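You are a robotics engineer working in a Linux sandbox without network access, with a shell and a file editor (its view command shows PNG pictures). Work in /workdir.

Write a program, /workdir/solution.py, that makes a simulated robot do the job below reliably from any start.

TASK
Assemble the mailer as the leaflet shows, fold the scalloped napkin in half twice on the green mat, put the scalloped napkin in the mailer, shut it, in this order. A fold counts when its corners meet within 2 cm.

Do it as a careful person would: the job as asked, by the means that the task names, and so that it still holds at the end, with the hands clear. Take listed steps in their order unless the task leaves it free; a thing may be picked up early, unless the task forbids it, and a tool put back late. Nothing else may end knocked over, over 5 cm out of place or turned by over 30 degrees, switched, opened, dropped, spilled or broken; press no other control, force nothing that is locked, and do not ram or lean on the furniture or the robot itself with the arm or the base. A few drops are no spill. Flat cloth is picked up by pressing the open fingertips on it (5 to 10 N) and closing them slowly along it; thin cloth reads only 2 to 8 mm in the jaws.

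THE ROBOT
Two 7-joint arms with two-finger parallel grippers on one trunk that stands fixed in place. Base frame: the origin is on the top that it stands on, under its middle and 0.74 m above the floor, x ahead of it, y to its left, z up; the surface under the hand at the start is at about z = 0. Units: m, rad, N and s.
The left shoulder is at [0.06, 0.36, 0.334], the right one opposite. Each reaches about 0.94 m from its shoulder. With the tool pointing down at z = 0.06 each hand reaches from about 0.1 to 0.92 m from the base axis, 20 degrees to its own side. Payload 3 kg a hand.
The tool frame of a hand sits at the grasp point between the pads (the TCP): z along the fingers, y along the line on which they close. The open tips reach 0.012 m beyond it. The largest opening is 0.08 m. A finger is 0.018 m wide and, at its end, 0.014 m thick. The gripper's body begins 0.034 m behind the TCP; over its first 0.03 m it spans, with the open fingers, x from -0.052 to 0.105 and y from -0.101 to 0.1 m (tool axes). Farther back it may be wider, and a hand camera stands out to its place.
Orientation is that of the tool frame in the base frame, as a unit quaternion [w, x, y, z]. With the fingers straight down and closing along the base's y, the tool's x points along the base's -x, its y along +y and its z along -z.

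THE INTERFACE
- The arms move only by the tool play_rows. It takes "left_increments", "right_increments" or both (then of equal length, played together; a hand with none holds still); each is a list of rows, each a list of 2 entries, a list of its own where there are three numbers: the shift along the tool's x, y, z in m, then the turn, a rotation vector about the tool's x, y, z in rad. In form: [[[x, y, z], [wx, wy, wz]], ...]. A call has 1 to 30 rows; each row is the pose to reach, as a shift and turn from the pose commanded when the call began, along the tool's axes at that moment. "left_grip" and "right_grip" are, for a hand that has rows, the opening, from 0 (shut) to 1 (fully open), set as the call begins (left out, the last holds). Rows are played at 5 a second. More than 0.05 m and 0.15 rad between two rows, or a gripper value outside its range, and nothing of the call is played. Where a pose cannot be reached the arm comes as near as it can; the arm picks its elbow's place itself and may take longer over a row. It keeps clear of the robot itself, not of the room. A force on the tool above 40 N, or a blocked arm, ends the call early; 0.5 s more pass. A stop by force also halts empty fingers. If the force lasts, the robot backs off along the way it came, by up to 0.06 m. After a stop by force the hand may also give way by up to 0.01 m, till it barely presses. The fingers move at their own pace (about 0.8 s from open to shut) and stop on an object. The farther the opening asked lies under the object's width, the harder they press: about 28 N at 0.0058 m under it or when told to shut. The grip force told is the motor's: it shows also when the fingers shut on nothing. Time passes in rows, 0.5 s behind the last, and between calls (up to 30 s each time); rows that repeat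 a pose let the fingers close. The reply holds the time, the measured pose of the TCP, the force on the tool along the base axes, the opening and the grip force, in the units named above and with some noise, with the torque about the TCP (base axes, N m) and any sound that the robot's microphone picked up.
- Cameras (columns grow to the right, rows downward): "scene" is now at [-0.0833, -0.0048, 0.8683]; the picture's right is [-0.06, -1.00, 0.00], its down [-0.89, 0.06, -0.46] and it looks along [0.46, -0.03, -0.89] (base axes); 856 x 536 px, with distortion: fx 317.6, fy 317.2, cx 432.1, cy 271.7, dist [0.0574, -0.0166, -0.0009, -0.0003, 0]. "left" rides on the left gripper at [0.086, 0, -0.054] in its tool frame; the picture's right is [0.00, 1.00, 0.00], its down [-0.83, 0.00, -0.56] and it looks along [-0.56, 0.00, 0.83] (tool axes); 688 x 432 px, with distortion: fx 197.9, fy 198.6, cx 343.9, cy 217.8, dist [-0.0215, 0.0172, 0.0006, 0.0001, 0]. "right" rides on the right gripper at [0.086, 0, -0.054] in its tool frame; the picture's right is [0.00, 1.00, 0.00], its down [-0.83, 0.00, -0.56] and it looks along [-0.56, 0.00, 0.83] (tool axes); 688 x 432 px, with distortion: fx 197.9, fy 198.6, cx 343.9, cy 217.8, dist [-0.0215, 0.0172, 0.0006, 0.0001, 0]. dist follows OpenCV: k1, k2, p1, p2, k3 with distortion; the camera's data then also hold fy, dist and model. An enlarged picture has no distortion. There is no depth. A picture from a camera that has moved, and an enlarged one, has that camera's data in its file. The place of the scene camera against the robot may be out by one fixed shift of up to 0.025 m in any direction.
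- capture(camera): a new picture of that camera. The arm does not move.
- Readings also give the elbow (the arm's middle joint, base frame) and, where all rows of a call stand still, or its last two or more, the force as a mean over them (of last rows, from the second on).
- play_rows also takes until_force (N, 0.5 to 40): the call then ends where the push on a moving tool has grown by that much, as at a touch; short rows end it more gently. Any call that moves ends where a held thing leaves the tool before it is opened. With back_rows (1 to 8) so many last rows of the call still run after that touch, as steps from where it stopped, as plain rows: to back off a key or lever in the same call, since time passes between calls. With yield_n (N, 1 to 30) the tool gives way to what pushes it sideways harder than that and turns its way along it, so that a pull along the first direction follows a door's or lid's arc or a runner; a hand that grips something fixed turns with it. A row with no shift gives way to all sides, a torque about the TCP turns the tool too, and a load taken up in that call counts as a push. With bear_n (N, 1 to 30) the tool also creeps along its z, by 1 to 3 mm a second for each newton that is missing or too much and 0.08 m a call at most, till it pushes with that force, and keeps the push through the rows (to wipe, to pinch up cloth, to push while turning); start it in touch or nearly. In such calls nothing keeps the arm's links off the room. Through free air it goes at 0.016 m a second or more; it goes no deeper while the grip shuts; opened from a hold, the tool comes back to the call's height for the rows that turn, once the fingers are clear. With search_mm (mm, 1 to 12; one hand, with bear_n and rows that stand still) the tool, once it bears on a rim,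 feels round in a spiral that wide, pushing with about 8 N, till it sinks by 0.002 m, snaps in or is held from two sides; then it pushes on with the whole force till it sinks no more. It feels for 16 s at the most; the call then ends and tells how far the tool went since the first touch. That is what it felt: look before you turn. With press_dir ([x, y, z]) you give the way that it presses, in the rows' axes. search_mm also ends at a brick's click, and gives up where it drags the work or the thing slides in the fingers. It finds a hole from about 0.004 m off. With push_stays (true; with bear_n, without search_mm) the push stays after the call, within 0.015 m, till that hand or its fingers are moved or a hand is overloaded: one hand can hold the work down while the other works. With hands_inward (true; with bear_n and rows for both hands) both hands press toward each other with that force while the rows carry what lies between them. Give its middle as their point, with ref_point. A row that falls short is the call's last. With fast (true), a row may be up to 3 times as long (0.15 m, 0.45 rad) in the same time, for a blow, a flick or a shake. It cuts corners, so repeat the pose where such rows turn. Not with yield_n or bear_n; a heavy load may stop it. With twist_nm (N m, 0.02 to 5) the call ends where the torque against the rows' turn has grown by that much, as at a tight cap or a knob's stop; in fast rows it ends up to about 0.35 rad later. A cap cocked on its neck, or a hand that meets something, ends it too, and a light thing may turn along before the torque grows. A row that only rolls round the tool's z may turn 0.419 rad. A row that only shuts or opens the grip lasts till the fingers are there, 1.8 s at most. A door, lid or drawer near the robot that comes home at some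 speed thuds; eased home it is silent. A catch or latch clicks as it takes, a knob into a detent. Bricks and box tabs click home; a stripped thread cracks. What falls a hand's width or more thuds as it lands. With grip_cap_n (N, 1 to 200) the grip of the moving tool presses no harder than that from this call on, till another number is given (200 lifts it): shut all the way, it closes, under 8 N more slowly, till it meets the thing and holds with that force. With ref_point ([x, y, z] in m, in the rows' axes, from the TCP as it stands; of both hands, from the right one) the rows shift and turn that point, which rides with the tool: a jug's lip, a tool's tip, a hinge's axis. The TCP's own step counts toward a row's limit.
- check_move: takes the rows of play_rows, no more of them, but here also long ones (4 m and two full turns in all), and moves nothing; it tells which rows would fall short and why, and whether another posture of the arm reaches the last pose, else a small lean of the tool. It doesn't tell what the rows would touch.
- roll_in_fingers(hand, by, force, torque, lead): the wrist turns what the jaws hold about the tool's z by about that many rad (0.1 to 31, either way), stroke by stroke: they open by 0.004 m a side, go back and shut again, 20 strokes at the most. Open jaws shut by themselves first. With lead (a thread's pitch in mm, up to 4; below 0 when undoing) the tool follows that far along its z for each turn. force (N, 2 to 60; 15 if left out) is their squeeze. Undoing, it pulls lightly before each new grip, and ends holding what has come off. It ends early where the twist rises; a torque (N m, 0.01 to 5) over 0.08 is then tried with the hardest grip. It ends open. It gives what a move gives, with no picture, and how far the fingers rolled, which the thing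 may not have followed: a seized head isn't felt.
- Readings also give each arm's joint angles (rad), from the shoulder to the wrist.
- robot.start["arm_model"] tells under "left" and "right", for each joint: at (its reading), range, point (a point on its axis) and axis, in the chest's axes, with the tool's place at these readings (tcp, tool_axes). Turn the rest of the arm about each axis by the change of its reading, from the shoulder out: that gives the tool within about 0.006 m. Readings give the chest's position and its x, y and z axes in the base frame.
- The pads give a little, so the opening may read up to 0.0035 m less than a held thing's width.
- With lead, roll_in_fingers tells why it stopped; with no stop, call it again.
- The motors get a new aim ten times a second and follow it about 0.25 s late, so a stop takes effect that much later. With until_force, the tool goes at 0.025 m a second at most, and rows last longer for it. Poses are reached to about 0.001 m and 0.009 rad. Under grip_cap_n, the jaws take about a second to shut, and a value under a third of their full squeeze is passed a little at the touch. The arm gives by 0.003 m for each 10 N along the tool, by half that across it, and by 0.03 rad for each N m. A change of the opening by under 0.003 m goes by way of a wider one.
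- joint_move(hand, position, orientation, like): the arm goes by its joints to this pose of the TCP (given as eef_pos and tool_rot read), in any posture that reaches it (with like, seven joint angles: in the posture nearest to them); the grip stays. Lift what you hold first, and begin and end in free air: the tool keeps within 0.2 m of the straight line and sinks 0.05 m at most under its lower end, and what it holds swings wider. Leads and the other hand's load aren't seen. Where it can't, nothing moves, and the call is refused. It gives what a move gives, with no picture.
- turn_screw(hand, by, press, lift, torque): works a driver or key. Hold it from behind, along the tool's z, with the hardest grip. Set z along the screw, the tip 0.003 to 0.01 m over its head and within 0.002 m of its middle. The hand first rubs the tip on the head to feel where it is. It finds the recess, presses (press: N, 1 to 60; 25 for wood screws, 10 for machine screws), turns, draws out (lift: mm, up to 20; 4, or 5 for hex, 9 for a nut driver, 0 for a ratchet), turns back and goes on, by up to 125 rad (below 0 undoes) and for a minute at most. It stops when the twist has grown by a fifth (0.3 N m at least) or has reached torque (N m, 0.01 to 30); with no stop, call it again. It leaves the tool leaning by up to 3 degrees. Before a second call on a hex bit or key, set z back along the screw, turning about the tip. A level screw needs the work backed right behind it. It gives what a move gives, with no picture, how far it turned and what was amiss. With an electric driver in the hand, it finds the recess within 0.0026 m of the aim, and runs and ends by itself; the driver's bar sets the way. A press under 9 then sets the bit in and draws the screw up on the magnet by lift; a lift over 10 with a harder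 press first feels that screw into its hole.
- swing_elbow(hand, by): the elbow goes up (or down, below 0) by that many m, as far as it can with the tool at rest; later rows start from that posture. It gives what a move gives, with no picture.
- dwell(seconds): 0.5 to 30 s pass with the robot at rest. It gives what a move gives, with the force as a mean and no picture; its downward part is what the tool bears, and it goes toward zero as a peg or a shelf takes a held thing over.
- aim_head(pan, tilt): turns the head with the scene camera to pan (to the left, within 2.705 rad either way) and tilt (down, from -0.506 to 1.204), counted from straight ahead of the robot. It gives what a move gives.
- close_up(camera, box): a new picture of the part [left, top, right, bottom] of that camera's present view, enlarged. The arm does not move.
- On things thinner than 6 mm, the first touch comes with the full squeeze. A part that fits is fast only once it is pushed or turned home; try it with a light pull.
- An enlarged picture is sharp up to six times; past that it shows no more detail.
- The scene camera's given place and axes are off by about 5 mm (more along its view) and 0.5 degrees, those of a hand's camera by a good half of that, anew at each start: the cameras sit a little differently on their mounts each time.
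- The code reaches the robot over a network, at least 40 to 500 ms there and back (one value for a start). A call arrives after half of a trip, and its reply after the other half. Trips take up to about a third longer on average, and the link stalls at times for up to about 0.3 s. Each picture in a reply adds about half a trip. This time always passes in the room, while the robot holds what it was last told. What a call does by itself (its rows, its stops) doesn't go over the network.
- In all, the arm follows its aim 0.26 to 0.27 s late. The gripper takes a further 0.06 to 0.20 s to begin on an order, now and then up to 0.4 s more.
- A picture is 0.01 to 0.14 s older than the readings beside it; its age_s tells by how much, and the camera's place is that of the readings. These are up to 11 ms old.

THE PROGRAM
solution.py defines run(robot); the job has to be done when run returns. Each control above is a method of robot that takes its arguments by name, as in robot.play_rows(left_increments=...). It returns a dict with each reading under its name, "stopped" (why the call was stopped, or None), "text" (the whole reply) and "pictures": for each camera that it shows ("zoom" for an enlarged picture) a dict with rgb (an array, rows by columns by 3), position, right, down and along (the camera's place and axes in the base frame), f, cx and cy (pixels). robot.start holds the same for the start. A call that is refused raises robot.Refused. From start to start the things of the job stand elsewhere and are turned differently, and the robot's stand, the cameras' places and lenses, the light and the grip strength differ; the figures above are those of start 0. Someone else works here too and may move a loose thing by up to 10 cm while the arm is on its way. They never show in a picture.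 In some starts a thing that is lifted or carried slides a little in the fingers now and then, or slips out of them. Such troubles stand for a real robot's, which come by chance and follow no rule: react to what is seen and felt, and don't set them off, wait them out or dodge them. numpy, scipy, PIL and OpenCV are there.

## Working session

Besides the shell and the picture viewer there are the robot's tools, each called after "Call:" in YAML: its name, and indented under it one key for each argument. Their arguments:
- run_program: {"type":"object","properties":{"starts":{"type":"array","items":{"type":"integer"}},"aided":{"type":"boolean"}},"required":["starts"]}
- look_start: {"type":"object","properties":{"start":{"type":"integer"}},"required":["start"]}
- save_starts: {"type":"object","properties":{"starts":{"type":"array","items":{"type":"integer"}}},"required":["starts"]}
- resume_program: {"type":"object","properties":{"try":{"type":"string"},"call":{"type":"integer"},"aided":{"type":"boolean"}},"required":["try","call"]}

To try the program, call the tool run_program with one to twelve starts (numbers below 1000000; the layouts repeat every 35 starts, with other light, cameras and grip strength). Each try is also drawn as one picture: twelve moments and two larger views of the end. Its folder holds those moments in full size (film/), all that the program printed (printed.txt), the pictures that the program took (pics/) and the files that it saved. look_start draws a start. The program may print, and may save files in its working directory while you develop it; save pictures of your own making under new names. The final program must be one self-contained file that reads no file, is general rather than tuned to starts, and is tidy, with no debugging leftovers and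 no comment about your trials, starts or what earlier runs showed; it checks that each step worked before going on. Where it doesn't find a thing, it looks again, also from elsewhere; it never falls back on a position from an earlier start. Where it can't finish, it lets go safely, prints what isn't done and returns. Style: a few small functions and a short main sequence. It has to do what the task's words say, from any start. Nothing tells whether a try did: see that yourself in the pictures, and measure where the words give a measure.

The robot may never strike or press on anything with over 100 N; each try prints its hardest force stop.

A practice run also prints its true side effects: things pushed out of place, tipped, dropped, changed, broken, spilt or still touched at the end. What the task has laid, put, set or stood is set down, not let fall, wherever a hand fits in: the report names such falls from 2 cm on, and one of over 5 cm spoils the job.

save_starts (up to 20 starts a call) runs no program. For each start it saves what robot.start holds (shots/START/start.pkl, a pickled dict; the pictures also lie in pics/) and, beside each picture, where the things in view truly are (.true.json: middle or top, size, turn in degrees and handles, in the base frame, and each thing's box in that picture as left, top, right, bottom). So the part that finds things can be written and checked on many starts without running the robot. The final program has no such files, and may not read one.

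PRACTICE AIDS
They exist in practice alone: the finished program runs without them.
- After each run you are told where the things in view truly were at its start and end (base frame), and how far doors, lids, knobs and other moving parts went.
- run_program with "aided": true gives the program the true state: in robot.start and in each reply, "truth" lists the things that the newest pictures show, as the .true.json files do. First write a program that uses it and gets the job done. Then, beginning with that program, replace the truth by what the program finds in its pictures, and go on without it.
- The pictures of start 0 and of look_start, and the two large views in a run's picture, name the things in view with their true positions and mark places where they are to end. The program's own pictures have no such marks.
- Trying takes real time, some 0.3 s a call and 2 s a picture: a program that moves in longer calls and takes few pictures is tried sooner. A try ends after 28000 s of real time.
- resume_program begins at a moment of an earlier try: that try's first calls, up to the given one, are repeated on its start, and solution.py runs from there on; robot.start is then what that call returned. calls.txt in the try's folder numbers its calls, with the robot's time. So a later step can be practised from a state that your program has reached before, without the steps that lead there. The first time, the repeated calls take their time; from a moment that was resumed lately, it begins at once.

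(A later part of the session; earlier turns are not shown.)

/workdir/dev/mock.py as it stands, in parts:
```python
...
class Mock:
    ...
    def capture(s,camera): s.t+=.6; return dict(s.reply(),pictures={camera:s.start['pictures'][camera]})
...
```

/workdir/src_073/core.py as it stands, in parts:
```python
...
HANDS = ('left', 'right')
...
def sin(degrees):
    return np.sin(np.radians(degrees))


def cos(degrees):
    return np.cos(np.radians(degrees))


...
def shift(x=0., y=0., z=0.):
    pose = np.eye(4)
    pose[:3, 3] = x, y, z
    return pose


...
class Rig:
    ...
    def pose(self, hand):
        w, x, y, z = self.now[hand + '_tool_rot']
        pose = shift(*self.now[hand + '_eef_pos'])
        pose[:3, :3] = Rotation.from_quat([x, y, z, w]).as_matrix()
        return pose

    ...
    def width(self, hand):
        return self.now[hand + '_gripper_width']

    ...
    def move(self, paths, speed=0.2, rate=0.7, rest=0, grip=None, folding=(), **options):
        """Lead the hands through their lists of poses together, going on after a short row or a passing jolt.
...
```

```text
truly, at the end (base frame, m): mailer middle [0.39, -0.248, 0.002], turned 137.0 degrees; scalloped napkin middle [0.434, 0.127, 0.007], its own corners [[0.507, 0.079, 0.012], [0.509, 0.094, 0.004], [0.495, 0.072, 0.004], [0.504, 0.086, 0.008]], 27% lying open; green mat top [0.37, 0.18, 0.003], turned -90.0 degrees; mailer inside top [0.388, -0.251, 0.003], turned 137.0 degrees; round seal middle [0.437, 0.475, 0.05], turned -90.0 degrees; mailer leaflet middle [0.634, 0.227, 0.133], turned -87.0 degrees; seal block middle [0.465, 0.475, 0.025], turned -90.0 degrees; teal hemmed napkin middle [0.294, 0.486, 0.002], its own corners [[0.229, 0.543, 0.001], [0.228, 0.538, 0.002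], [0.233, 0.539, 0.003], [0.234, 0.541, 0.003]], 27% lying open; mailer right front ear middle [0.368, -0.077, 0.002], turned to -0.0 degrees (shut 90.0, open 0.0); purple hemmed napkin middle [0.454, 0.631, 0.002], its own corners [[0.391, 0.691, 0.001], [0.39, 0.685, 0.002], [0.395, 0.686, 0.003], [0.395, 0.688, 0.003]], 27% lying open; green hemmed napkin middle [0.289, 0.646, 0.002], its own corners [[0.231, 0.71, 0.001], [0.229, 0.704, 0.002], [0.234, 0.705, 0.003], [0.235, 0.707, 0.003]], 27% lying open; mailer right inner wall middle [0.262, -0.127, 0.002], turned to 0.0 degrees (shut 90.0, open 0.0); mailer right wall top middle [0.282, -0.145, 0.002], turned to 0.0 degrees (shut 90.0, open 0.0); mailer right outer wall middle [0.301, -0.164, 0.002], turned to 0.0 degrees (shut 90.0, open 0.0); mailer front wall middle [0.466, -0.168, 0.002], turned to 0.0 degrees (shut 90.0, open 0.0)
truly, parts that move: mailer left outer wall turns from 90 (shut) to 0 (open) degrees: 0 at the start, 0 to 0 on the way, 0 at the end; mailer left wall top turns from 90 (shut) to 0 (open) degrees: 0 at the start, 0 to 0 on the way, 0 at the end; mailer left inner wall turns from 90 (shut) to 0 (open) degrees: 0 at the start, 0 to 0 on the way, 0 at the end; mailer left front ear turns from 90 (shut) to 0 (open) degrees: -0 at the start, -0 to -0 on the way, -0 at the end; mailer front wall turns from 90 (shut) to 0 (open) degrees: 0 at the start, 0 to 0 on the way, 0 at the end; mailer left back ear turns from 90 (shut) to 0 (open) degrees: 0 at the start, 0 to 0 on the way, 0 at the end; mailer back wall turns from 90 (shut) to 0 (open) degrees: -0 at the start, -0 to -0 on the way, -0 at the end; mailer right outer wall turns from 90 (shut) to 0 (open) degrees: 0 at the start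, 0 to 0 on the way, 0 at the end
k 1
#6 size[248,247] spread[2,1] lag-1 yaw2  span 349 c0 rw1.6 lw1.6 #45 size[128,255] spread[18,11] lag-18 yaw-3  span 258 pairs [23, 13] 
 DRAW0[19, 12] #58 size[125,253] spread[16,10] lag-15 yaw1  span 255 pairs [23, 12] 
 DRAW0[16, 13] #72 size[131,247] spread[18,10] lag-16 yaw7  span 248 pairs [23, 12] 
 DRAW0[16, 16] #86 size[134,242] spread[15,10] lag-14 yaw11  span 233 pairs [19, 11] c0 rw2.3 #111 R [[137,-95,19],[137,-90,4],[123,-112,4],[132,-96,14]] span 27
#128 size[132,128] spread[4,-2] lag-4 yaw12 [[-7,4],[-2,18],[-20,0],[-8,12]] span 26 stops

start 13: the program ran to its end; ended at 152 s after 101 calls; force stops 0; side effects: none; picture: runs/076_start13/film.png
truly, at the start (base frame, m): mailer middle [0.354, -0.239, 0.002], turned -139.0 degrees; scalloped napkin middle [0.316, 0.129, 0.003], its own corners [[0.187, 0.251, 0.004], [0.193, 0.006, 0.004], [0.44, 0.011, 0.004], [0.434, 0.255, 0.004]], 100% lying open; green mat top [0.32, 0.13, 0.003], turned -90.0 degrees; mailer inside top [0.357, -0.242, 0.003], turned -139.0 degrees; mailer leaflet middle [0.584, 0.174, 0.133], turned -89.0 degrees; mailer left lid wing middle [0.581, -0.338, 0.002], turned to 0.0 degrees (shut 90.0, open 0.0); mailer lid middle [0.499, -0.403, 0.002], turned to 0.0 degrees (shut 90.0, open 0.0); mailer back wall middle [0.427, -0.322, 0.002], turned to -0.0 degrees (shut 90.0, open 0.0); mailer left back ear middle [0.527, -0.232, 0.002], turned to 0.0 degrees (shut 90.0, open 0.0); mailer tuck flap middle [0.569, -0.483, 0.002], turned to 0.0 degrees (shut 90.0, open 0.0); mailer right lid wing middle [0.424, -0.477, 0.002], turned to 0.0 degrees (shut 90.0, open 0.0); mailer left outer wall middle [0.446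, -0.158, 0.002], turned to 0.0 degrees (shut 90.0, open 0.0); mailer left wall top middle [0.466, -0.14, 0.002], turned to 0.0 degrees (shut 90.0, open 0.0); mailer right back ear middle [0.326, -0.409, 0.002], turned to 0.0 degrees (shut 90.0, open 0.0); mailer left inner wall middle [0.487, -0.122, 0.002], turned to 0.0 degrees (shut 90.0, open 0.0); mailer right outer wall middle [0.262, -0.32, 0.002], turned to 0.0 degrees (shut 90.0, open 0.0)
truly, at the end (base frame, m): mailer middle [0.354, -0.239, 0.002], turned -139.0 degrees; scalloped napkin middle [0.365, 0.059, 0.007], its own corners [[0.423, -0.001, 0.01], [0.421, 0.001, 0.004], [0.422, 0.0, 0.005], [0.419, -0.005, 0.009]], 26% lying open; green mat top [0.32, 0.13, 0.003], turned -90.0 degrees; mailer inside top [0.357, -0.242, 0.003], turned -139.0 degrees; round seal middle [0.387, 0.425, 0.05], turned -90.0 degrees; mailer leaflet middle [0.584, 0.174, 0.133], turned -89.0 degrees; seal block middle [0.415, 0.425, 0.025], turned -90.0 degrees; mailer left front ear middle [0.382, -0.068, 0.002], turned to -0.0 degrees (shut 90.0, open 0.0); teal hemmed napkin middle [0.244, 0.436, 0.002], its own corners [[0.179, 0.493, 0.001], [0.178, 0.488, 0.002], [0.183, 0.489, 0.003], [0.184, 0.491, 0.003]], 27% lying open; purple hemmed napkin middle [0.404, 0.581, 0.002], its own corners [[0.341, 0.641, 0.001], [0.34, 0.635, 0.002], [0.345, 0.636, 0.003], [0.345, 0.638, 0.003]], 27% lying open; mailer front wall middle [0.281, -0.156, 0.002], turned to 0.0 degrees (shut 90.0, open 0.0); mailer left inner wall middle [0.487, -0.122, 0.002], turned to 0.0 degrees (shut 90.0, open 0.0); mailer left wall top middle [0.466, -0.14, 0.002], turned to 0.0 degrees (shut 90.0, open 0.0); mailer left outer wall middle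 [0.446, -0.158, 0.002], turned to 0.0 degrees (shut 90.0, open 0.0); green hemmed napkin middle [0.239, 0.596, 0.002], its own corners [[0.181, 0.66, 0.001], [0.179, 0.654, 0.002], [0.184, 0.655, 0.003], [0.185, 0.657, 0.003]], 27% lying open
truly, parts that move: mailer left lid wing turns from 90 (shut) to 0 (open) degrees: 0 at the start, 0 to 0 on the way, 0 at the end; mailer lid turns from 90 (shut) to 0 (open) degrees: 0 at the start, 0 to 0 on the way, 0 at the end; mailer back wall turns from 90 (shut) to 0 (open) degrees: -0 at the start, -0 to -0 on the way, -0 at the end; mailer left back ear turns from 90 (shut) to 0 (open) degrees: 0 at the start, 0 to 0 on the way, 0 at the end; mailer tuck flap turns from 90 (shut) to 0 (open) degrees: 0 at the start, 0 to 0 on the way, 0 at the end; mailer right lid wing turns from 90 (shut) to 0 (open) degrees: 0 at the start, 0 to 0 on the way, 0 at the end; mailer left outer wall turns from 90 (shut) to 0 (open) degrees: 0 at the start, 0 to 0 on the way, 0 at the end; mailer left wall top turns from 90 (shut) to 0 (open) degrees: 0 at the start, 0 to 0 on the way, 0 at the end
k 0
#4 size[256,255] spread[3,3] lag0 yaw1  span 349 c7 rw1.6 lw1.5 #48 size[129,259] spread[3,4] lag2 yaw0  span 246 pairs [1, 5] c1 rw2.3 #70 R [[103,-121,21],[102,-125,4],[102,-126,5],[99,-128,18]] span 17
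#88 size[137,141] spread[7,10] lag11 yaw-8 [[1,15],[-3,13],[-2,12],[-5,8]] span 8 
 DRAW0[-3, -8] #101 size[136,141] spread[5,10] lag11 yaw-9 [[0,13],[-3,14],[-2,13],[-4,8]] span 6 stops

start 20: the program ran to its end; ended at 187 s after 131 calls; force stops 3, the hardest at 40 N; side effects: none; picture: runs/076_start20/film.png
truly, at the start (base frame, m): mailer middle [0.293, -0.359, 0.002], turned -87.0 degrees; scalloped napkin middle [0.316, 0.029, 0.003], its own corners [[0.188, 0.151, 0.004], [0.194, -0.094, 0.004], [0.44, -0.089, 0.004], [0.434, 0.155, 0.004]], 100% lying open; green mat top [0.32, 0.03, 0.003], turned -90.0 degrees; mailer inside top [0.297, -0.358, 0.003], turned -87.0 degrees; mailer leaflet middle [0.595, 0.052, 0.133], turned -90.0 degrees; mailer right back ear middle [0.409, -0.487, 0.002], turned to 0.0 degrees (shut 90.0, open 0.0); mailer right lid wing middle [0.523, -0.451, 0.002], turned to 0.0 degrees (shut 90.0, open 0.0); mailer back wall middle [0.403, -0.353, 0.002], turned to -0.0 degrees (shut 90.0, open 0.0); mailer right outer wall middle [0.299, -0.481, 0.002], turned to 0.0 degrees (shut 90.0, open 0.0); mailer right wall top middle [0.301, -0.508, 0.002], turned to 0.0 degrees (shut 90.0, open 0.0); mailer lid middle [0.512, -0.347, 0.002], turned to 0.0 degrees (shut 90.0, open 0.0); mailer right inner wall middle [0.302, -0.535, 0.002], turned to 0.0 degrees (shut 90.0, open 0.0); mailer left lid wing middle [0.512, -0.242, 0.002], turned to 0.0 degrees (shut 90.0, open 0.0); mailer left back ear middle [0.395, -0.219, 0.002], turned to 0.0 degrees (shut 90.0, open 0.0); mailer tuck flap middle [0.617, -0.342, 0.002], turned to 0.0 degrees (shut 90.0, open 0.0); mailer left inner wall middle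 [0.284, -0.182, 0.002], turned to 0.0 degrees (shut 90.0, open 0.0)
truly, at the end (base frame, m): mailer middle [0.293, -0.359, 0.002], turned -87.0 degrees; scalloped napkin middle [0.353, -0.047, 0.006], its own corners [[0.414, -0.107, 0.007], [0.407, -0.107, 0.004], [0.396, -0.114, 0.004], [0.404, -0.115, 0.005]], 27% lying open; green mat top [0.32, 0.03, 0.003], turned -90.0 degrees; mailer inside top [0.297, -0.358, 0.003], turned -87.0 degrees; round seal middle [0.387, 0.325, 0.05], turned -90.0 degrees; seal block middle [0.415, 0.325, 0.025], turned -90.0 degrees; mailer leaflet middle [0.595, 0.052, 0.133], turned -90.0 degrees; mailer left inner wall middle [0.284, -0.182, 0.002], turned to 0.0 degrees (shut 90.0, open 0.0); mailer left wall top middle [0.285, -0.209, 0.002], turned to 0.0 degrees (shut 90.0, open 0.0); mailer left back ear middle [0.395, -0.219, 0.002], turned to 0.0 degrees (shut 90.0, open 0.0); teal hemmed napkin middle [0.244, 0.336, 0.002], its own corners [[0.179, 0.393, 0.001], [0.178, 0.388, 0.002], [0.183, 0.389, 0.003], [0.184, 0.391, 0.003]], 27% lying open; mailer left outer wall middle [0.287, -0.236, 0.002], turned to 0.0 degrees (shut 90.0, open 0.0); purple hemmed napkin middle [0.404, 0.481, 0.002], its own corners [[0.341, 0.541, 0.001], [0.34, 0.535, 0.002], [0.345, 0.536, 0.003], [0.346, 0.538, 0.003]], 27% lying open; mailer left front ear middle [0.177, -0.231, 0.002], turned to -0.0 degrees (shut 90.0, open 0.0); green hemmed napkin middle [0.239, 0.496, 0.002], its own corners [[0.181, 0.56, 0.001], [0.179, 0.554, 0.002], [0.184, 0.555, 0.003], [0.185, 0.557, 0.003]], 27% lying open; mailer left lid wing middle [0.512, -0.242, 0.002], turned to 0.0 degrees (shut 90.0, open 0.0)
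truly, parts that move: mailer right back ear turns from 90 (shut) to 0 (open) degrees: 0 at the start, 0 to 0 on the way, 0 at the end; mailer right lid wing turns from 90 (shut) to 0 (open) degrees: 0 at the start, 0 to 0 on the way, 0 at the end; mailer back wall turns from 90 (shut) to 0 (open) degrees: -0 at the start, -0 to -0 on the way, -0 at the end; mailer right outer wall turns from 90 (shut) to 0 (open) degrees: 0 at the start, 0 to 0 on the way, 0 at the end; mailer right wall top turns from 90 (shut) to 0 (open) degrees: 0 at the start, 0 to 0 on the way, 0 at the end; mailer lid turns from 90 (shut) to 0 (open) degrees: 0 at the start, 0 to 0 on the way, 0 at the end; mailer right inner wall turns from 90 (shut) to 0 (open) degrees: 0 at the start, 0 to 0 on the way, 0 at the end; mailer left lid wing turns from 90 (shut) to 0 (open) degrees: 0 at the start, 0 to 0 on the way, 0 at the end
k 2
#5 size[243,241] spread[3,3] lag-2 yaw2  span 348 c0 rw1.5 l!w0.0 l!w0.3 l!w7.6 #64 size[124,244] spread[10,15] lag4 yaw-3  span 247 pairs [13, 16] 
 DRAW1[15, 0] #77 size[120,246] spread[7,10] lag2 yaw-5  span 245 pairs [8, 10] 
 DRAW1[10, 0] #89 size[119,247] spread[5,6] lag1 yaw-6  span 245 pairs [4, 7] c1 rw2.5 #112 R [[93,-103,31],[86,-135,4],[76,-143,5],[83,-144,8]] span 51
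#131 size[127,124] spread[1,0] lag-0 yaw-4 [[0,1],[-7,0],[-17,-8],[-9,-8]] span 19 stops #30 gather:9 #39 touch:6 #49 touch:6

start 22: the program ran to its end; ended at 220 s after 126 calls; force stops 0; side effects: none; picture: runs/076_start22/film.png
truly, at the start (base frame, m): mailer middle [0.241, -0.179, 0.002], turned -144.0 degrees; scalloped napkin middle [0.366, 0.279, 0.003], its own corners [[0.237, 0.401, 0.004], [0.243, 0.156, 0.004], [0.49, 0.161, 0.004], [0.484, 0.405, 0.004]], 100% lying open; green mat top [0.37, 0.28, 0.003], turned -90.0 degrees; mailer inside top [0.244, -0.182, 0.003], turned -144.0 degrees; mailer leaflet middle [0.637, 0.284, 0.133], turned -89.0 degrees; mailer left back ear middle [0.414, -0.188, 0.002], turned to 0.0 degrees (shut 90.0, open 0.0); mailer left lid wing middle [0.458, -0.299, 0.002], turned to 0.0 degrees (shut 90.0, open 0.0); mailer left inner wall middle [0.384, -0.075, 0.002], turned to 0.0 degrees (shut 90.0, open 0.0); round seal middle [0.437, 0.575, 0.05], turned -90.0 degrees; mailer left wall top middle [0.362, -0.091, 0.002], turned to 0.0 degrees (shut 90.0, open 0.0); seal block middle [0.465, 0.575, 0.025], turned -90.0 degrees; mailer left outer wall middle [0.34, -0.107, 0.002], turned to 0.0 degrees (shut 90.0, open 0.0); mailer lid middle [0.371, -0.356, 0.002], turned to 0.0 degrees (shut 90.0, open 0.0); mailer back wall middle [0.306, -0.268, 0.002], turned to -0.0 degrees (shut 90.0, open 0.0); mailer tuck flap middle [0.433, -0.441, 0.002], turned to 0.0 degrees (shut 90.0, open 0.0); mailer left front ear middle [0.285, -0.012, 0.002], turned to -0.0 degrees (shut 90.0, open 0.0)
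truly, at the end (base frame, m): mailer middle [0.241, -0.179, 0.002], turned -144.0 degrees; scalloped napkin middle [0.431, 0.236, 0.007], its own corners [[0.496, 0.183, 0.008], [0.501, 0.194, 0.004], [0.491, 0.183, 0.005], [0.497, 0.185, 0.006]], 26% lying open; green mat top [0.37, 0.28, 0.003], turned -90.0 degrees; mailer inside top [0.244, -0.182, 0.003], turned -144.0 degrees; mailer leaflet middle [0.637, 0.284, 0.133], turned -89.0 degrees; mailer left lid wing middle [0.458, -0.299, 0.002], turned to 0.0 degrees (shut 90.0, open 0.0); mailer left back ear middle [0.414, -0.188, 0.002], turned to 0.0 degrees (shut 90.0, open 0.0); round seal middle [0.437, 0.575, 0.05], turned -90.0 degrees; mailer lid middle [0.371, -0.356, 0.002], turned to 0.0 degrees (shut 90.0, open 0.0); seal block middle [0.465, 0.575, 0.025], turned -90.0 degrees; mailer tuck flap middle [0.433, -0.441, 0.002], turned to 0.0 degrees (shut 90.0, open 0.0); mailer left front ear middle [0.285, -0.012, 0.002], turned to -0.0 degrees (shut 90.0, open 0.0); mailer back wall middle [0.306, -0.268, 0.002], turned to -0.0 degrees (shut 90.0, open 0.0); teal hemmed napkin middle [0.294, 0.586, 0.002], its own corners [[0.229, 0.643, 0.001], [0.228, 0.638, 0.002], [0.233, 0.639, 0.003], [0.234, 0.641, 0.003]], 27% lying open; mailer left inner wall middle [0.384, -0.075, 0.002], turned to 0.0 degrees (shut 90.0, open 0.0); mailer left wall top middle [0.362, -0.091, 0.002], turned to 0.0 degrees (shut 90.0, open 0.0)
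truly, parts that move: mailer left back ear turns from 90 (shut) to 0 (open) degrees: 0 at the start, 0 to 0 on the way, 0 at the end; mailer left lid wing turns from 90 (shut) to 0 (open) degrees: 0 at the start, 0 to 0 on the way, 0 at the end; mailer left inner wall turns from 90 (shut) to 0 (open) degrees: 0 at the start, 0 to 0 on the way, 0 at the end; mailer left wall top turns from 90 (shut) to 0 (open) degrees: 0 at the start, 0 to 0 on the way, 0 at the end; mailer left outer wall turns from 90 (shut) to 0 (open) degrees: 0 at the start, 0 to 0 on the way, 0 at the end; mailer lid turns from 90 (shut) to 0 (open) degrees: 0 at the start, 0 to 0 on the way, 0 at the end; mailer back wall turns from 90 (shut) to 0 (open) degrees: -0 at the start, -0 to -0 on the way, -0 at the end; mailer tuck flap turns from 90 (shut) to 0 (open) degrees: 0 at the start, 0 to 0 on the way, 0 at the end
k 2
#3 size[247,245] spread[2,2] lag-1 yaw2  span 349 c0 rw1.7 lw1.5 #43 size[123,251] spread[16,9] lag-16 yaw2  span 255 pairs [20, 10] 
 DRAW0[16, 11] #59 size[121,249] spread[14,7] lag-13 yaw6  span 251 pairs [18, 8] 
 DRAW0[14, 11] #72 size[119,256] spread[13,13] lag-10 yaw10  span 251 pairs [17, 7] 
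 DRAW1[1, 12] #85 size[117,255] spread[10,4] lag-8 yaw9  span 251 pairs [13, 7] c0 lw2.6 #108 R [[120,-98,17],[130,-89,4],[119,-100,5],[124,-98,11]] span 19
#126 size[129,132] spread[2,-2] lag-3 yaw5 [[-2,2],[4,12],[-7,2],[-1,4]] span 15 stops

start 26: the program ran to its end; ended at 132 s after 86 calls; force stops 0; side effects: none; picture: runs/076_start26/film.png
truly, at the start (base frame, m): mailer middle [0.448, -0.249, 0.002], turned 131.0 degrees; scalloped napkin middle [0.316, 0.129, 0.003], its own corners [[0.188, 0.25, 0.004], [0.193, 0.006, 0.004], [0.44, 0.01, 0.004], [0.434, 0.255, 0.004]], 100% lying open; green mat top [0.32, 0.13, 0.003], turned -90.0 degrees; mailer inside top [0.445, -0.251, 0.003], turned 131.0 degrees; mailer leaflet middle [0.593, 0.17, 0.133], turned -88.0 degrees; mailer left wall top middle [0.547, -0.361, 0.002], turned to 0.0 degrees (shut 90.0, open 0.0); mailer left inner wall middle [0.564, -0.381, 0.002], turned to 0.0 degrees (shut 90.0, open 0.0); mailer left outer wall middle [0.529, -0.341, 0.002], turned to 0.0 degrees (shut 90.0, open 0.0); mailer left front ear middle [0.618, -0.277, 0.002], turned to -0.0 degrees (shut 90.0, open 0.0); mailer right front ear middle [0.442, -0.076, 0.002], turned to -0.0 degrees (shut 90.0, open 0.0); mailer left back ear middle [0.454, -0.421, 0.002], turned to 0.0 degrees (shut 90.0, open 0.0); mailer front wall middle [0.531, -0.176, 0.002], turned to 0.0 degrees (shut 90.0, open 0.0); mailer back wall middle [0.365, -0.322, 0.002], turned to -0.0 degrees (shut 90.0, open 0.0); round seal middle [0.387, 0.425, 0.05], turned -90.0 degrees; seal block middle [0.415, 0.425, 0.025], turned -90.0 degrees; mailer left lid wing middle [0.348, -0.476, 0.002], turned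 to 0.0 degrees (shut 90.0, open 0.0)
truly, at the end (base frame, m): mailer middle [0.448, -0.249, 0.002], turned 131.0 degrees; scalloped napkin middle [0.364, 0.057, 0.007], its own corners [[0.425, -0.001, 0.008], [0.42, 0.003, 0.004], [0.421, 0.0, 0.005], [0.422, -0.008, 0.006]], 26% lying open; green mat top [0.32, 0.13, 0.003], turned -90.0 degrees; mailer inside top [0.445, -0.251, 0.003], turned 131.0 degrees; round seal middle [0.387, 0.425, 0.05], turned -90.0 degrees; seal block middle [0.415, 0.425, 0.025], turned -90.0 degrees; mailer leaflet middle [0.593, 0.17, 0.133], turned -88.0 degrees; mailer right front ear middle [0.442, -0.076, 0.002], turned to -0.0 degrees (shut 90.0, open 0.0); mailer right inner wall middle [0.331, -0.116, 0.002], turned to 0.0 degrees (shut 90.0, open 0.0); teal hemmed napkin middle [0.245, 0.435, 0.002], its own corners [[0.179, 0.493, 0.001], [0.178, 0.488, 0.002], [0.183, 0.488, 0.003], [0.184, 0.491, 0.003]], 27% lying open; mailer right wall top middle [0.349, -0.136, 0.002], turned to 0.0 degrees (shut 90.0, open 0.0); purple hemmed napkin middle [0.405, 0.58, 0.002], its own corners [[0.341, 0.641, 0.001], [0.34, 0.635, 0.002], [0.345, 0.636, 0.003], [0.346, 0.638, 0.003]], 27% lying open; mailer right outer wall middle [0.367, -0.157, 0.002], turned to 0.0 degrees (shut 90.0, open 0.0); green hemmed napkin middle [0.24, 0.596, 0.002], its own corners [[0.181, 0.66, 0.001], [0.179, 0.654, 0.002], [0.184, 0.655, 0.003], [0.185, 0.657, 0.003]], 27% lying open; mailer right back ear middle [0.277, -0.22, 0.002], turned to 0.0 degrees (shut 90.0, open 0.0); mailer front wall middle [0.531, -0.176, 0.002], turned to 0.0 degrees (shut 90.0, open 0.0)
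truly, parts that move: mailer left wall top turns from 90 (shut) to 0 (open) degrees: 0 at the start, 0 to 0 on the way, 0 at the end; mailer left inner wall turns from 90 (shut) to 0 (open) degrees: 0 at the start, 0 to 0 on the way, 0 at the end; mailer left outer wall turns from 90 (shut) to 0 (open) degrees: 0 at the start, 0 to 0 on the way, 0 at the end; mailer left front ear turns from 90 (shut) to 0 (open) degrees: -0 at the start, -0 to -0 on the way, -0 at the end; mailer right front ear turns from 90 (shut) to 0 (open) degrees: -0 at the start, -0 to -0 on the way, -0 at the end; mailer left back ear turns from 90 (shut) to 0 (open) degrees: 0 at the start, 0 to 0 on the way, 0 at the end; mailer front wall turns from 90 (shut) to 0 (open) degrees: 0 at the start, 0 to 0 on the way, 0 at the end; mailer back wall turns from 90 (shut) to 0 (open) degrees: -0 at the start, -0 to -0 on the way, -0 at the end
k 0
#6 size[251,249] spread[2,3] lag-1 yaw1  span 348 c0 rw1.5 lw1.7 #44 size[126,250] spread[2,3] lag-0 yaw-0  span 245 pairs [2, 2] c0 rw3.0 #67 R [[95,-131,20],[99,-128,4],[100,-131,5],[101,-139,8]] span 17
#86 size[131,138] spread[6,9] lag10 yaw-6 [[3,9],[-3,12],[-1,9],[0,2]] span 11 stops
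```

```bash
cd /workdir; cat dev/nv.py | head -30; python3 dev/nv.py 076 "[1,2]" 4 0.17 7 10 5 1 22 20; grep -n "fold_by_ridge\|both" runs/076_start7/log.txt | cut -c1-120 | tail -12
```

```text
# nv.py RUN starts -> top views of the saved napkin looks with true corners
import sys,glob,pickle,os
exec(''.join(open('/workdir/src/%s.py'%n).read() for n in('core','card','plan','box','napkin','see')))
run=sys.argv[1]; pick=eval('np.s_[%s]'%sys.argv[2]); cols=int(sys.argv[3]); half=float(sys.argv[4]); ims=[]
for s in sys.argv[5:]:
    for f in np.atleast_1d(np.array(sorted(glob.glob(f'/workdir/runs/{run}_start{s}/nap*.pkl')))[pick]):
        d=pickle.load(open(f,'rb')); cam,p,now=d['shots'][-1]; p=dict(p); p['rgb']=cv2.imdecode(p['rgb'],1)
        class R: pass
        r=R(); r.skew=d['skew']; r.now=now; r.arms={h:Arm(d['arm'],h) for h in HANDS}
        v=View(r,cam,p); C=np.array(d['T']['scalloped napkin']['own_corners']); m=C.mean(0)[:2]
        if np.ptp(C[:,1])<.1: m=m+(-.05,.05)
        elif np.ptp(C[:,0])<.1: m=m+(-.05,0)
        st=half/190; cells,*ch=from_above(v,[v.rgb[...,i] for i in(2,1,0)],m,half,.005,st)
        i=np.stack(ch,-1)[::-1,::-1]; i=np.uint8(np.clip(255*(i/np.percentile(i,99))**1.2,0,255)).copy()
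        for k,c in enumerate(C):
            u=(190-(c[1]-m[1])/st,190-(c[0]-m[0])/st); cv2.circle(i,tuple(np.int32(u).tolist()),3,[(0,0,255),(255,0,0),(255,255,0),(0,255,255)][k],-1)
        cv2.putText(i,s+' '+os.path.basename(f)[3:-4],(5,20),0,.6,(0,255,255),1); ims.append(i[:380,:380])
while len(ims)%cols: ims.append(0*ims[0])
cv2.imwrite('/tmp/a.png',np.concatenate([np.concatenate(ims[k:k+cols],1) for k in range(0,len(ims),cols)],0))
5:#6 9s fold_by_ridge:7  R[0,-1,0] w24.3 
6:#7 12s fold_by_ridge:7  
7:#8 13s fold_by_ridge:7  R[1,0,-1] w24.3 
8:#9 15s fold_by_ridge:7  L[0,-1,0] w23.6 
9:#10 18s fold_by_ridge:7  
10:#11 18s fold_by_ridge:7  L[-1,0,-1] w23.6 
34:#36 53s both:1  
35:#37 55s both:1  
36:#38 60s both:1  
37:#39 62s both:1  L[1,0,0] w13.7 R[0,-1,0] w13.5 
38:#40 64s both:1  
```

View /tmp/a.png

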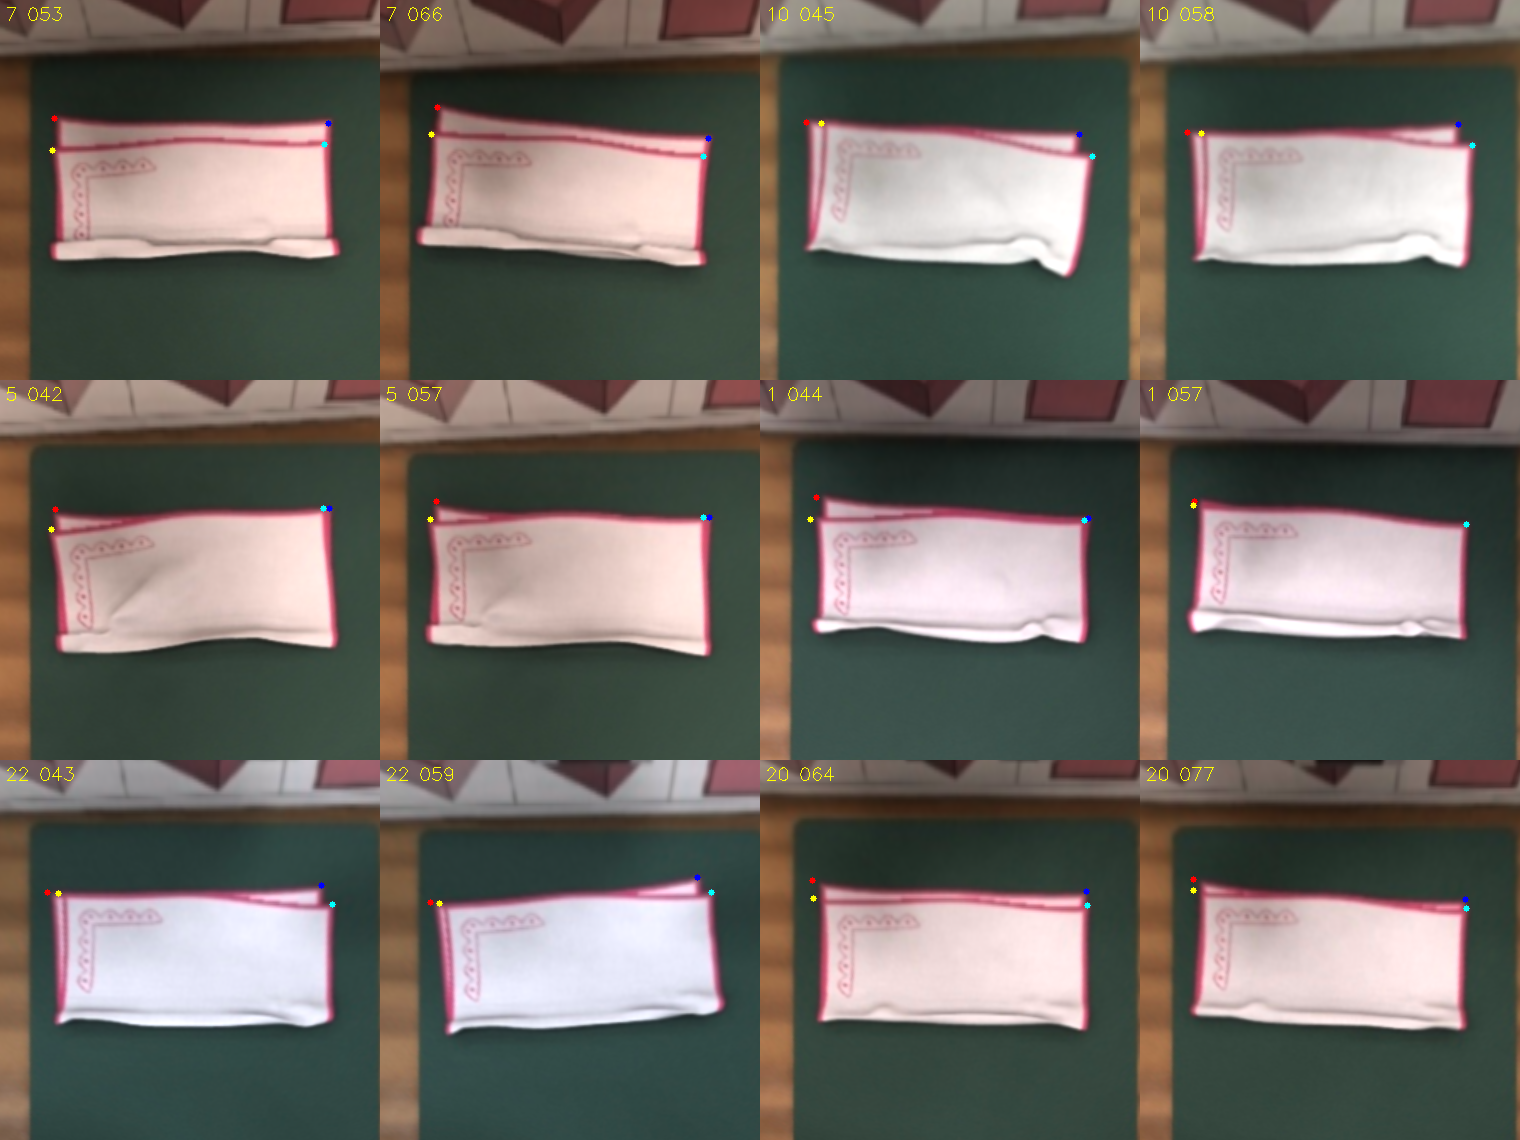

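```bash
cd /workdir; sed -n 34,42p runs/076_start7/calls.txt | cut -c1-150; cat > dev/probe.py <<'E'
class Bare(Rig):
    def __init__(s,robot):
        s.robot=robot; s.now=robot.start; s.aim={h:s.pose(h) for h in HANDS}; s.folds={}; s.clicks=0
def show(r,tag):
    p=r.robot.capture(camera='scene'); t=[t for t in p['truth'] if t['name']=='scalloped napkin'][0]
    C=1000*np.array(t['own_corners']); print(tag,np.round(C).astype(int).tolist(),'pairs %.0f %.0f'%(np.linalg.norm(C[1]-C[2]),np.linalg.norm(C[0]-C[3])))
def both(r,A,path,**o): r.move({h:[shift(x,0,z)@A[h] for x,z in path] for h in HANDS},**o)
E
cat > dev/p1.py <<'E'
def run(robot):
    r=Bare(robot); A={h:shift(z=-.003)@r.aim[h] for h in HANDS}; print(A['left'][:3,3],A['right'][:3,3],r.width('left'),r.width('right'))
    show(r,'laid'); r.robot.capture(camera='left')
    both(r,A,[(-0.007,0.006)],grip=dict.fromkeys(HANDS,.014),rest=3); show(r,'open'); r.robot.capture(camera='left')
    for p in[(-0.019, 0.006), (-0.026, 0.012), (-0.026, 0.055)]:
        both(r,A,[p],speed=.04); show(r,str(p)); r.robot.capture(camera='left')
E
cat src/core.py dev/probe.py dev/p1.py > solution.py
```

```text
34 49.6 s play_rows
35 51.0 s play_rows
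36 52.8 s play_rows
37 55.3 s play_rows
38 60.3 s play_rows
39 61.7 s play_rows
40 64.3 s play_rows
41 65.3 s play_rows
42 66.2 s play_rows
```

Call:
resume_program:
  try: "076_start7"
  call: 38
  aided: true

```text
start 7: the program ran to its end; ended at 67 s after 14 calls; force stops 0; side effects: none; picture: runs/077_start7/film.png
truly, at the start (base frame, m): mailer middle [0.352, -0.278, 0.002], turned 118.0 degrees; scalloped napkin middle [0.316, 0.129, 0.003], its own corners [[0.187, 0.251, 0.004], [0.193, 0.006, 0.004], [0.44, 0.011, 0.004], [0.434, 0.255, 0.004]], 100% lying open; green mat top [0.32, 0.13, 0.003], turned -90.0 degrees; mailer inside top [0.348, -0.28, 0.003], turned 118.0 degrees; mailer leaflet middle [0.582, 0.169, 0.133], turned -87.0 degrees; mailer left front ear middle [0.511, -0.345, 0.002], turned to -0.0 degrees (shut 90.0, open 0.0); mailer left outer wall middle [0.41, -0.386, 0.002], turned to 0.0 degrees (shut 90.0, open 0.0); mailer left wall top middle [0.422, -0.41, 0.002], turned to 0.0 degrees (shut 90.0, open 0.0); mailer left inner wall middle [0.435, -0.434, 0.002], turned to 0.0 degrees (shut 90.0, open 0.0); mailer front wall middle [0.449, -0.226, 0.002], turned to 0.0 degrees (shut 90.0, open 0.0); mailer left back ear middle [0.318, -0.447, 0.002], turned to 0.0 degrees (shut 90.0, open 0.0); mailer back wall middle [0.254, -0.33, 0.002], turned to -0.0 degrees (shut 90.0, open 0.0); mailer right front ear middle [0.386, -0.108, 0.002], turned to -0.0 degrees (shut 90.0, open 0.0); mailer right outer wall middle [0.295, -0.17, 0.002], turned to 0.0 degrees (shut 90.0, open 0.0); round seal middle [0.387, 0.425, 0.05], turned -90.0 degrees; seal block middle [0.415, 0.425, 0.025], turned -90.0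 degrees
truly, at the end (base frame, m): mailer middle [0.352, -0.278, 0.002], turned 118.0 degrees; scalloped napkin middle [0.355, 0.142, 0.005], its own corners [[0.425, 0.266, 0.004], [0.421, 0.021, 0.004], [0.403, 0.021, 0.005], [0.402, 0.266, 0.005]], 51% lying open; green mat top [0.32, 0.13, 0.003], turned -90.0 degrees; mailer inside top [0.348, -0.28, 0.003], turned 118.0 degrees; mailer right inner wall middle [0.269, -0.122, 0.002], turned to 0.0 degrees (shut 90.0, open 0.0); mailer right wall top middle [0.282, -0.146, 0.002], turned to 0.0 degrees (shut 90.0, open 0.0); round seal middle [0.387, 0.425, 0.05], turned -90.0 degrees; teal hemmed napkin middle [0.244, 0.436, 0.002], its own corners [[0.179, 0.493, 0.001], [0.178, 0.488, 0.002], [0.183, 0.489, 0.003], [0.184, 0.491, 0.003]], 27% lying open; seal block middle [0.415, 0.425, 0.025], turned -90.0 degrees; mailer right outer wall middle [0.295, -0.17, 0.002], turned to 0.0 degrees (shut 90.0, open 0.0); mailer leaflet middle [0.582, 0.169, 0.133], turned -87.0 degrees; mailer right back ear middle [0.193, -0.211, 0.002], turned to 0.0 degrees (shut 90.0, open 0.0); mailer front wall middle [0.449, -0.226, 0.002], turned to 0.0 degrees (shut 90.0, open 0.0); purple hemmed napkin middle [0.404, 0.581, 0.002], its own corners [[0.341, 0.641, 0.001], [0.34, 0.635, 0.002], [0.345, 0.636, 0.003], [0.345, 0.638, 0.003]], 27% lying open; green hemmed napkin middle [0.239, 0.596, 0.002], its own corners [[0.181, 0.66, 0.001], [0.179, 0.654, 0.002], [0.184, 0.655, 0.003], [0.185, 0.657, 0.003]], 27% lying open; mailer back wall middle [0.254, -0.33, 0.002], turned to -0.0 degrees (shut 90.0, open 0.0)
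truly, parts that move: mailer left front ear turns from 90 (shut) to 0 (open) degrees: -0 at the start, -0 to -0 on the way, -0 at the end; mailer left outer wall turns from 90 (shut) to 0 (open) degrees: 0 at the start, 0 to 0 on the way, 0 at the end; mailer left wall top turns from 90 (shut) to 0 (open) degrees: 0 at the start, 0 to 0 on the way, 0 at the end; mailer left inner wall turns from 90 (shut) to 0 (open) degrees: 0 at the start, 0 to 0 on the way, 0 at the end; mailer front wall turns from 90 (shut) to 0 (open) degrees: 0 at the start, 0 to 0 on the way, 0 at the end; mailer left back ear turns from 90 (shut) to 0 (open) degrees: 0 at the start, 0 to 0 on the way, 0 at the end; mailer back wall turns from 90 (shut) to 0 (open) degrees: -0 at the start, -0 to -0 on the way, -0 at the end; mailer right front ear turns from 90 (shut) to 0 (open) degrees: -0 at the start, -0 to -0 on the way, -0 at the end
[0.3192 0.2209 0.0183] [0.321  0.062  0.0189] 0.0015 0.0016
laid [[425, 265, 4], [421, 21, 4], [403, 21, 5], [402, 266, 5]] pairs 18 23
open [[425, 266, 4], [421, 21, 4], [403, 21, 5], [402, 266, 5]] pairs 18 23
(-0.019, 0.006) [[425, 266, 4], [421, 21, 4], [403, 21, 5], [402, 266, 5]] pairs 18 23
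(-0.026, 0.012) [[425, 266, 4], [421, 21, 4], [403, 21, 5], [402, 266, 5]] pairs 18 23
(-0.026, 0.055) [[425, 266, 4], [421, 21, 4], [403, 21, 5], [402, 266, 5]] pairs 18 23
```

```bash
cd /workdir; cat > dev/p2.py <<'E'
def run(robot):
    r=Bare(robot); length=.105
    A={h:shift(z=-(length+.03))@shift(-(length+.01))@r.aim[h] for h in HANDS}; print(A['left'][:3,3],A['right'][:3,3])
    show(r,'hang')
    for t in range(0,91,15):
        both(r,A,[((length + 0.01) * (1 - sin(t)), (length - 0.003) * cos(t) + 0.003)],speed=.06); show(r,str(t))
        if t in(0,15,30,45): r.robot.capture(camera='left')
E
cat src/core.py dev/probe.py dev/p2.py > solution.py
```

```text
(no output)
```

Call:
resume_program:
  try: "076_start7"
  call: 37
  aided: true

```text
start 7: the program ran to its end; ended at 66 s after 19 calls; force stops 0; side effects: post napkin is still touched; picture: runs/078_start7/film.png
truly, at the start (base frame, m): mailer middle [0.352, -0.278, 0.002], turned 118.0 degrees; scalloped napkin middle [0.316, 0.129, 0.003], its own corners [[0.187, 0.251, 0.004], [0.193, 0.006, 0.004], [0.44, 0.011, 0.004], [0.434, 0.255, 0.004]], 100% lying open; green mat top [0.32, 0.13, 0.003], turned -90.0 degrees; mailer inside top [0.348, -0.28, 0.003], turned 118.0 degrees; mailer leaflet middle [0.582, 0.169, 0.133], turned -87.0 degrees; mailer left front ear middle [0.511, -0.345, 0.002], turned to -0.0 degrees (shut 90.0, open 0.0); mailer left outer wall middle [0.41, -0.386, 0.002], turned to 0.0 degrees (shut 90.0, open 0.0); mailer left wall top middle [0.422, -0.41, 0.002], turned to 0.0 degrees (shut 90.0, open 0.0); mailer left inner wall middle [0.435, -0.434, 0.002], turned to 0.0 degrees (shut 90.0, open 0.0); mailer front wall middle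 [0.449, -0.226, 0.002], turned to 0.0 degrees (shut 90.0, open 0.0); mailer left back ear middle [0.318, -0.447, 0.002], turned to 0.0 degrees (shut 90.0, open 0.0); mailer back wall middle [0.254, -0.33, 0.002], turned to -0.0 degrees (shut 90.0, open 0.0); mailer right front ear middle [0.386, -0.108, 0.002], turned to -0.0 degrees (shut 90.0, open 0.0); mailer right outer wall middle [0.295, -0.17, 0.002], turned to 0.0 degrees (shut 90.0, open 0.0); round seal middle [0.387, 0.425, 0.05], turned -90.0 degrees; seal block middle [0.415, 0.425, 0.025], turned -90.0 degrees
truly, at the end (base frame, m): mailer middle [0.352, -0.278, 0.002], turned 118.0 degrees; scalloped napkin middle [0.357, 0.144, 0.005], its own corners [[0.424, 0.268, 0.004], [0.422, 0.023, 0.004], [0.404, 0.024, 0.005], [0.4, 0.269, 0.005]], 47% lying open; green mat top [0.32, 0.13, 0.003], turned -90.0 degrees; mailer inside top [0.348, -0.28, 0.003], turned 118.0 degrees; mailer right front ear middle [0.386, -0.108, 0.002], turned to -0.0 degrees (shut 90.0, open 0.0); mailer right inner wall middle [0.269, -0.122, 0.002], turned to 0.0 degrees (shut 90.0, open 0.0); mailer right wall top middle [0.282, -0.146, 0.002], turned to 0.0 degrees (shut 90.0, open 0.0); seal block middle [0.415, 0.425, 0.025], turned -90.0 degrees; teal hemmed napkin middle [0.244, 0.436, 0.002], its own corners [[0.179, 0.493, 0.001], [0.178, 0.488, 0.002], [0.183, 0.489, 0.003], [0.184, 0.491, 0.003]], 27% lying open; mailer right outer wall middle [0.295, -0.17, 0.002], turned to 0.0 degrees (shut 90.0, open 0.0); mailer leaflet middle [0.582, 0.169, 0.133], turned -87.0 degrees; mailer right back ear middle [0.193, -0.211, 0.002], turned to 0.0 degrees (shut 90.0, open 0.0); mailer front wall middle [0.449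, -0.226, 0.002], turned to 0.0 degrees (shut 90.0, open 0.0); purple hemmed napkin middle [0.404, 0.581, 0.002], its own corners [[0.341, 0.641, 0.001], [0.34, 0.635, 0.002], [0.345, 0.636, 0.003], [0.345, 0.638, 0.003]], 27% lying open; green hemmed napkin middle [0.239, 0.596, 0.002], its own corners [[0.181, 0.66, 0.001], [0.179, 0.654, 0.002], [0.184, 0.655, 0.003], [0.185, 0.657, 0.003]], 27% lying open; mailer back wall middle [0.254, -0.33, 0.002], turned to -0.0 degrees (shut 90.0, open 0.0)
truly, parts that move: mailer left front ear turns from 90 (shut) to 0 (open) degrees: -0 at the start, -0 to -0 on the way, -0 at the end; mailer left outer wall turns from 90 (shut) to 0 (open) degrees: 0 at the start, 0 to 0 on the way, 0 at the end; mailer left wall top turns from 90 (shut) to 0 (open) degrees: 0 at the start, 0 to 0 on the way, 0 at the end; mailer left inner wall turns from 90 (shut) to 0 (open) degrees: 0 at the start, 0 to 0 on the way, 0 at the end; mailer front wall turns from 90 (shut) to 0 (open) degrees: 0 at the start, 0 to 0 on the way, 0 at the end; mailer left back ear turns from 90 (shut) to 0 (open) degrees: 0 at the start, 0 to 0 on the way, 0 at the end; mailer back wall turns from 90 (shut) to 0 (open) degrees: -0 at the start, -0 to -0 on the way, -0 at the end; mailer right front ear turns from 90 (shut) to 0 (open) degrees: -0 at the start, -0 to -0 on the way, -0 at the end
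[0.3189 0.2224 0.0206] [0.32   0.0632 0.0199]
hang [[431, 266, 15], [430, 24, 20], [435, 24, 38], [443, 262, 37]] pairs 19 25
0 [[422, 266, 4], [429, 22, 4], [448, 23, 8], [447, 266, 11]] pairs 19 26
15 [[420, 266, 4], [425, 21, 4], [445, 23, 13], [437, 267, 12]] pairs 22 19
30 [[423, 266, 4], [425, 21, 4], [410, 22, 5], [400, 266, 4]] pairs 15 23
45 [[424, 267, 4], [423, 23, 4], [408, 24, 5], [401, 269, 5]] pairs 15 23
60 [[424, 268, 4], [423, 23, 4], [407, 25, 5], [401, 269, 5]] pairs 16 23
75 [[424, 268, 4], [422, 23, 4], [407, 25, 5], [401, 269, 5]] pairs 15 23
90 [[424, 268, 4], [422, 23, 4], [404, 24, 5], [400, 269, 5]] pairs 18 24
```

```bash
cd /workdir; sed -n 11,35p runs/076_start7/log.txt | cut -c1-90; cat > dev/p3.py <<'E'
def run(robot):
    r=Bare(robot); print(r.aim['left'][:3,3],r.aim['right'][:3,3])
    show(r,'pinched'); r.robot.capture(camera='left'); r.robot.capture(camera='right')
E
cat src/core.py dev/probe.py dev/p3.py > solution.py
```

```text
#13 20s gather:5  R[0,0,0] w24.3 
#14 21s touch:2  
#15 22s touch:6  
#16 23s touch:6  
#17 25s touch:6  R[0,0,3] w24.3 
#18 26s touch:6  R[0,1,2] w24.3 
#19 27s touch:6  R[-3,1,9] w24.3 
#20 29s gather:9  R[0,1,3] w17.6 
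#21 30s gather:9  R[1,-1,6] w12.0 
#22 32s gather:9  R[0,0,5] w5.4 
#23 33s gather:9  R[-3,-5,16] w1.7 
#24 35s gather:10  R[0,0,0] w1.7 
#25 38s drop_elbow:3  left hand out of reach, approached as far as the arm can: row 1
#26 39s gather:5  L[0,0,0] w23.6 
#27 40s touch:2  
#28 41s touch:6  
#29 43s touch:6  
#30 44s touch:6  L[0,0,5] w23.6 
#31 45s gather:9  L[0,0,4] w18.2 
#32 47s gather:9  L[0,0,2] w11.8 
#33 48s gather:9  L[0,1,0] w5.6 
#34 50s gather:9  L[0,1,0] w1.7 
#35 51s gather:10  L[-1,-1,1] w1.7 
#36 53s both:1  
#37 55s both:1  
```

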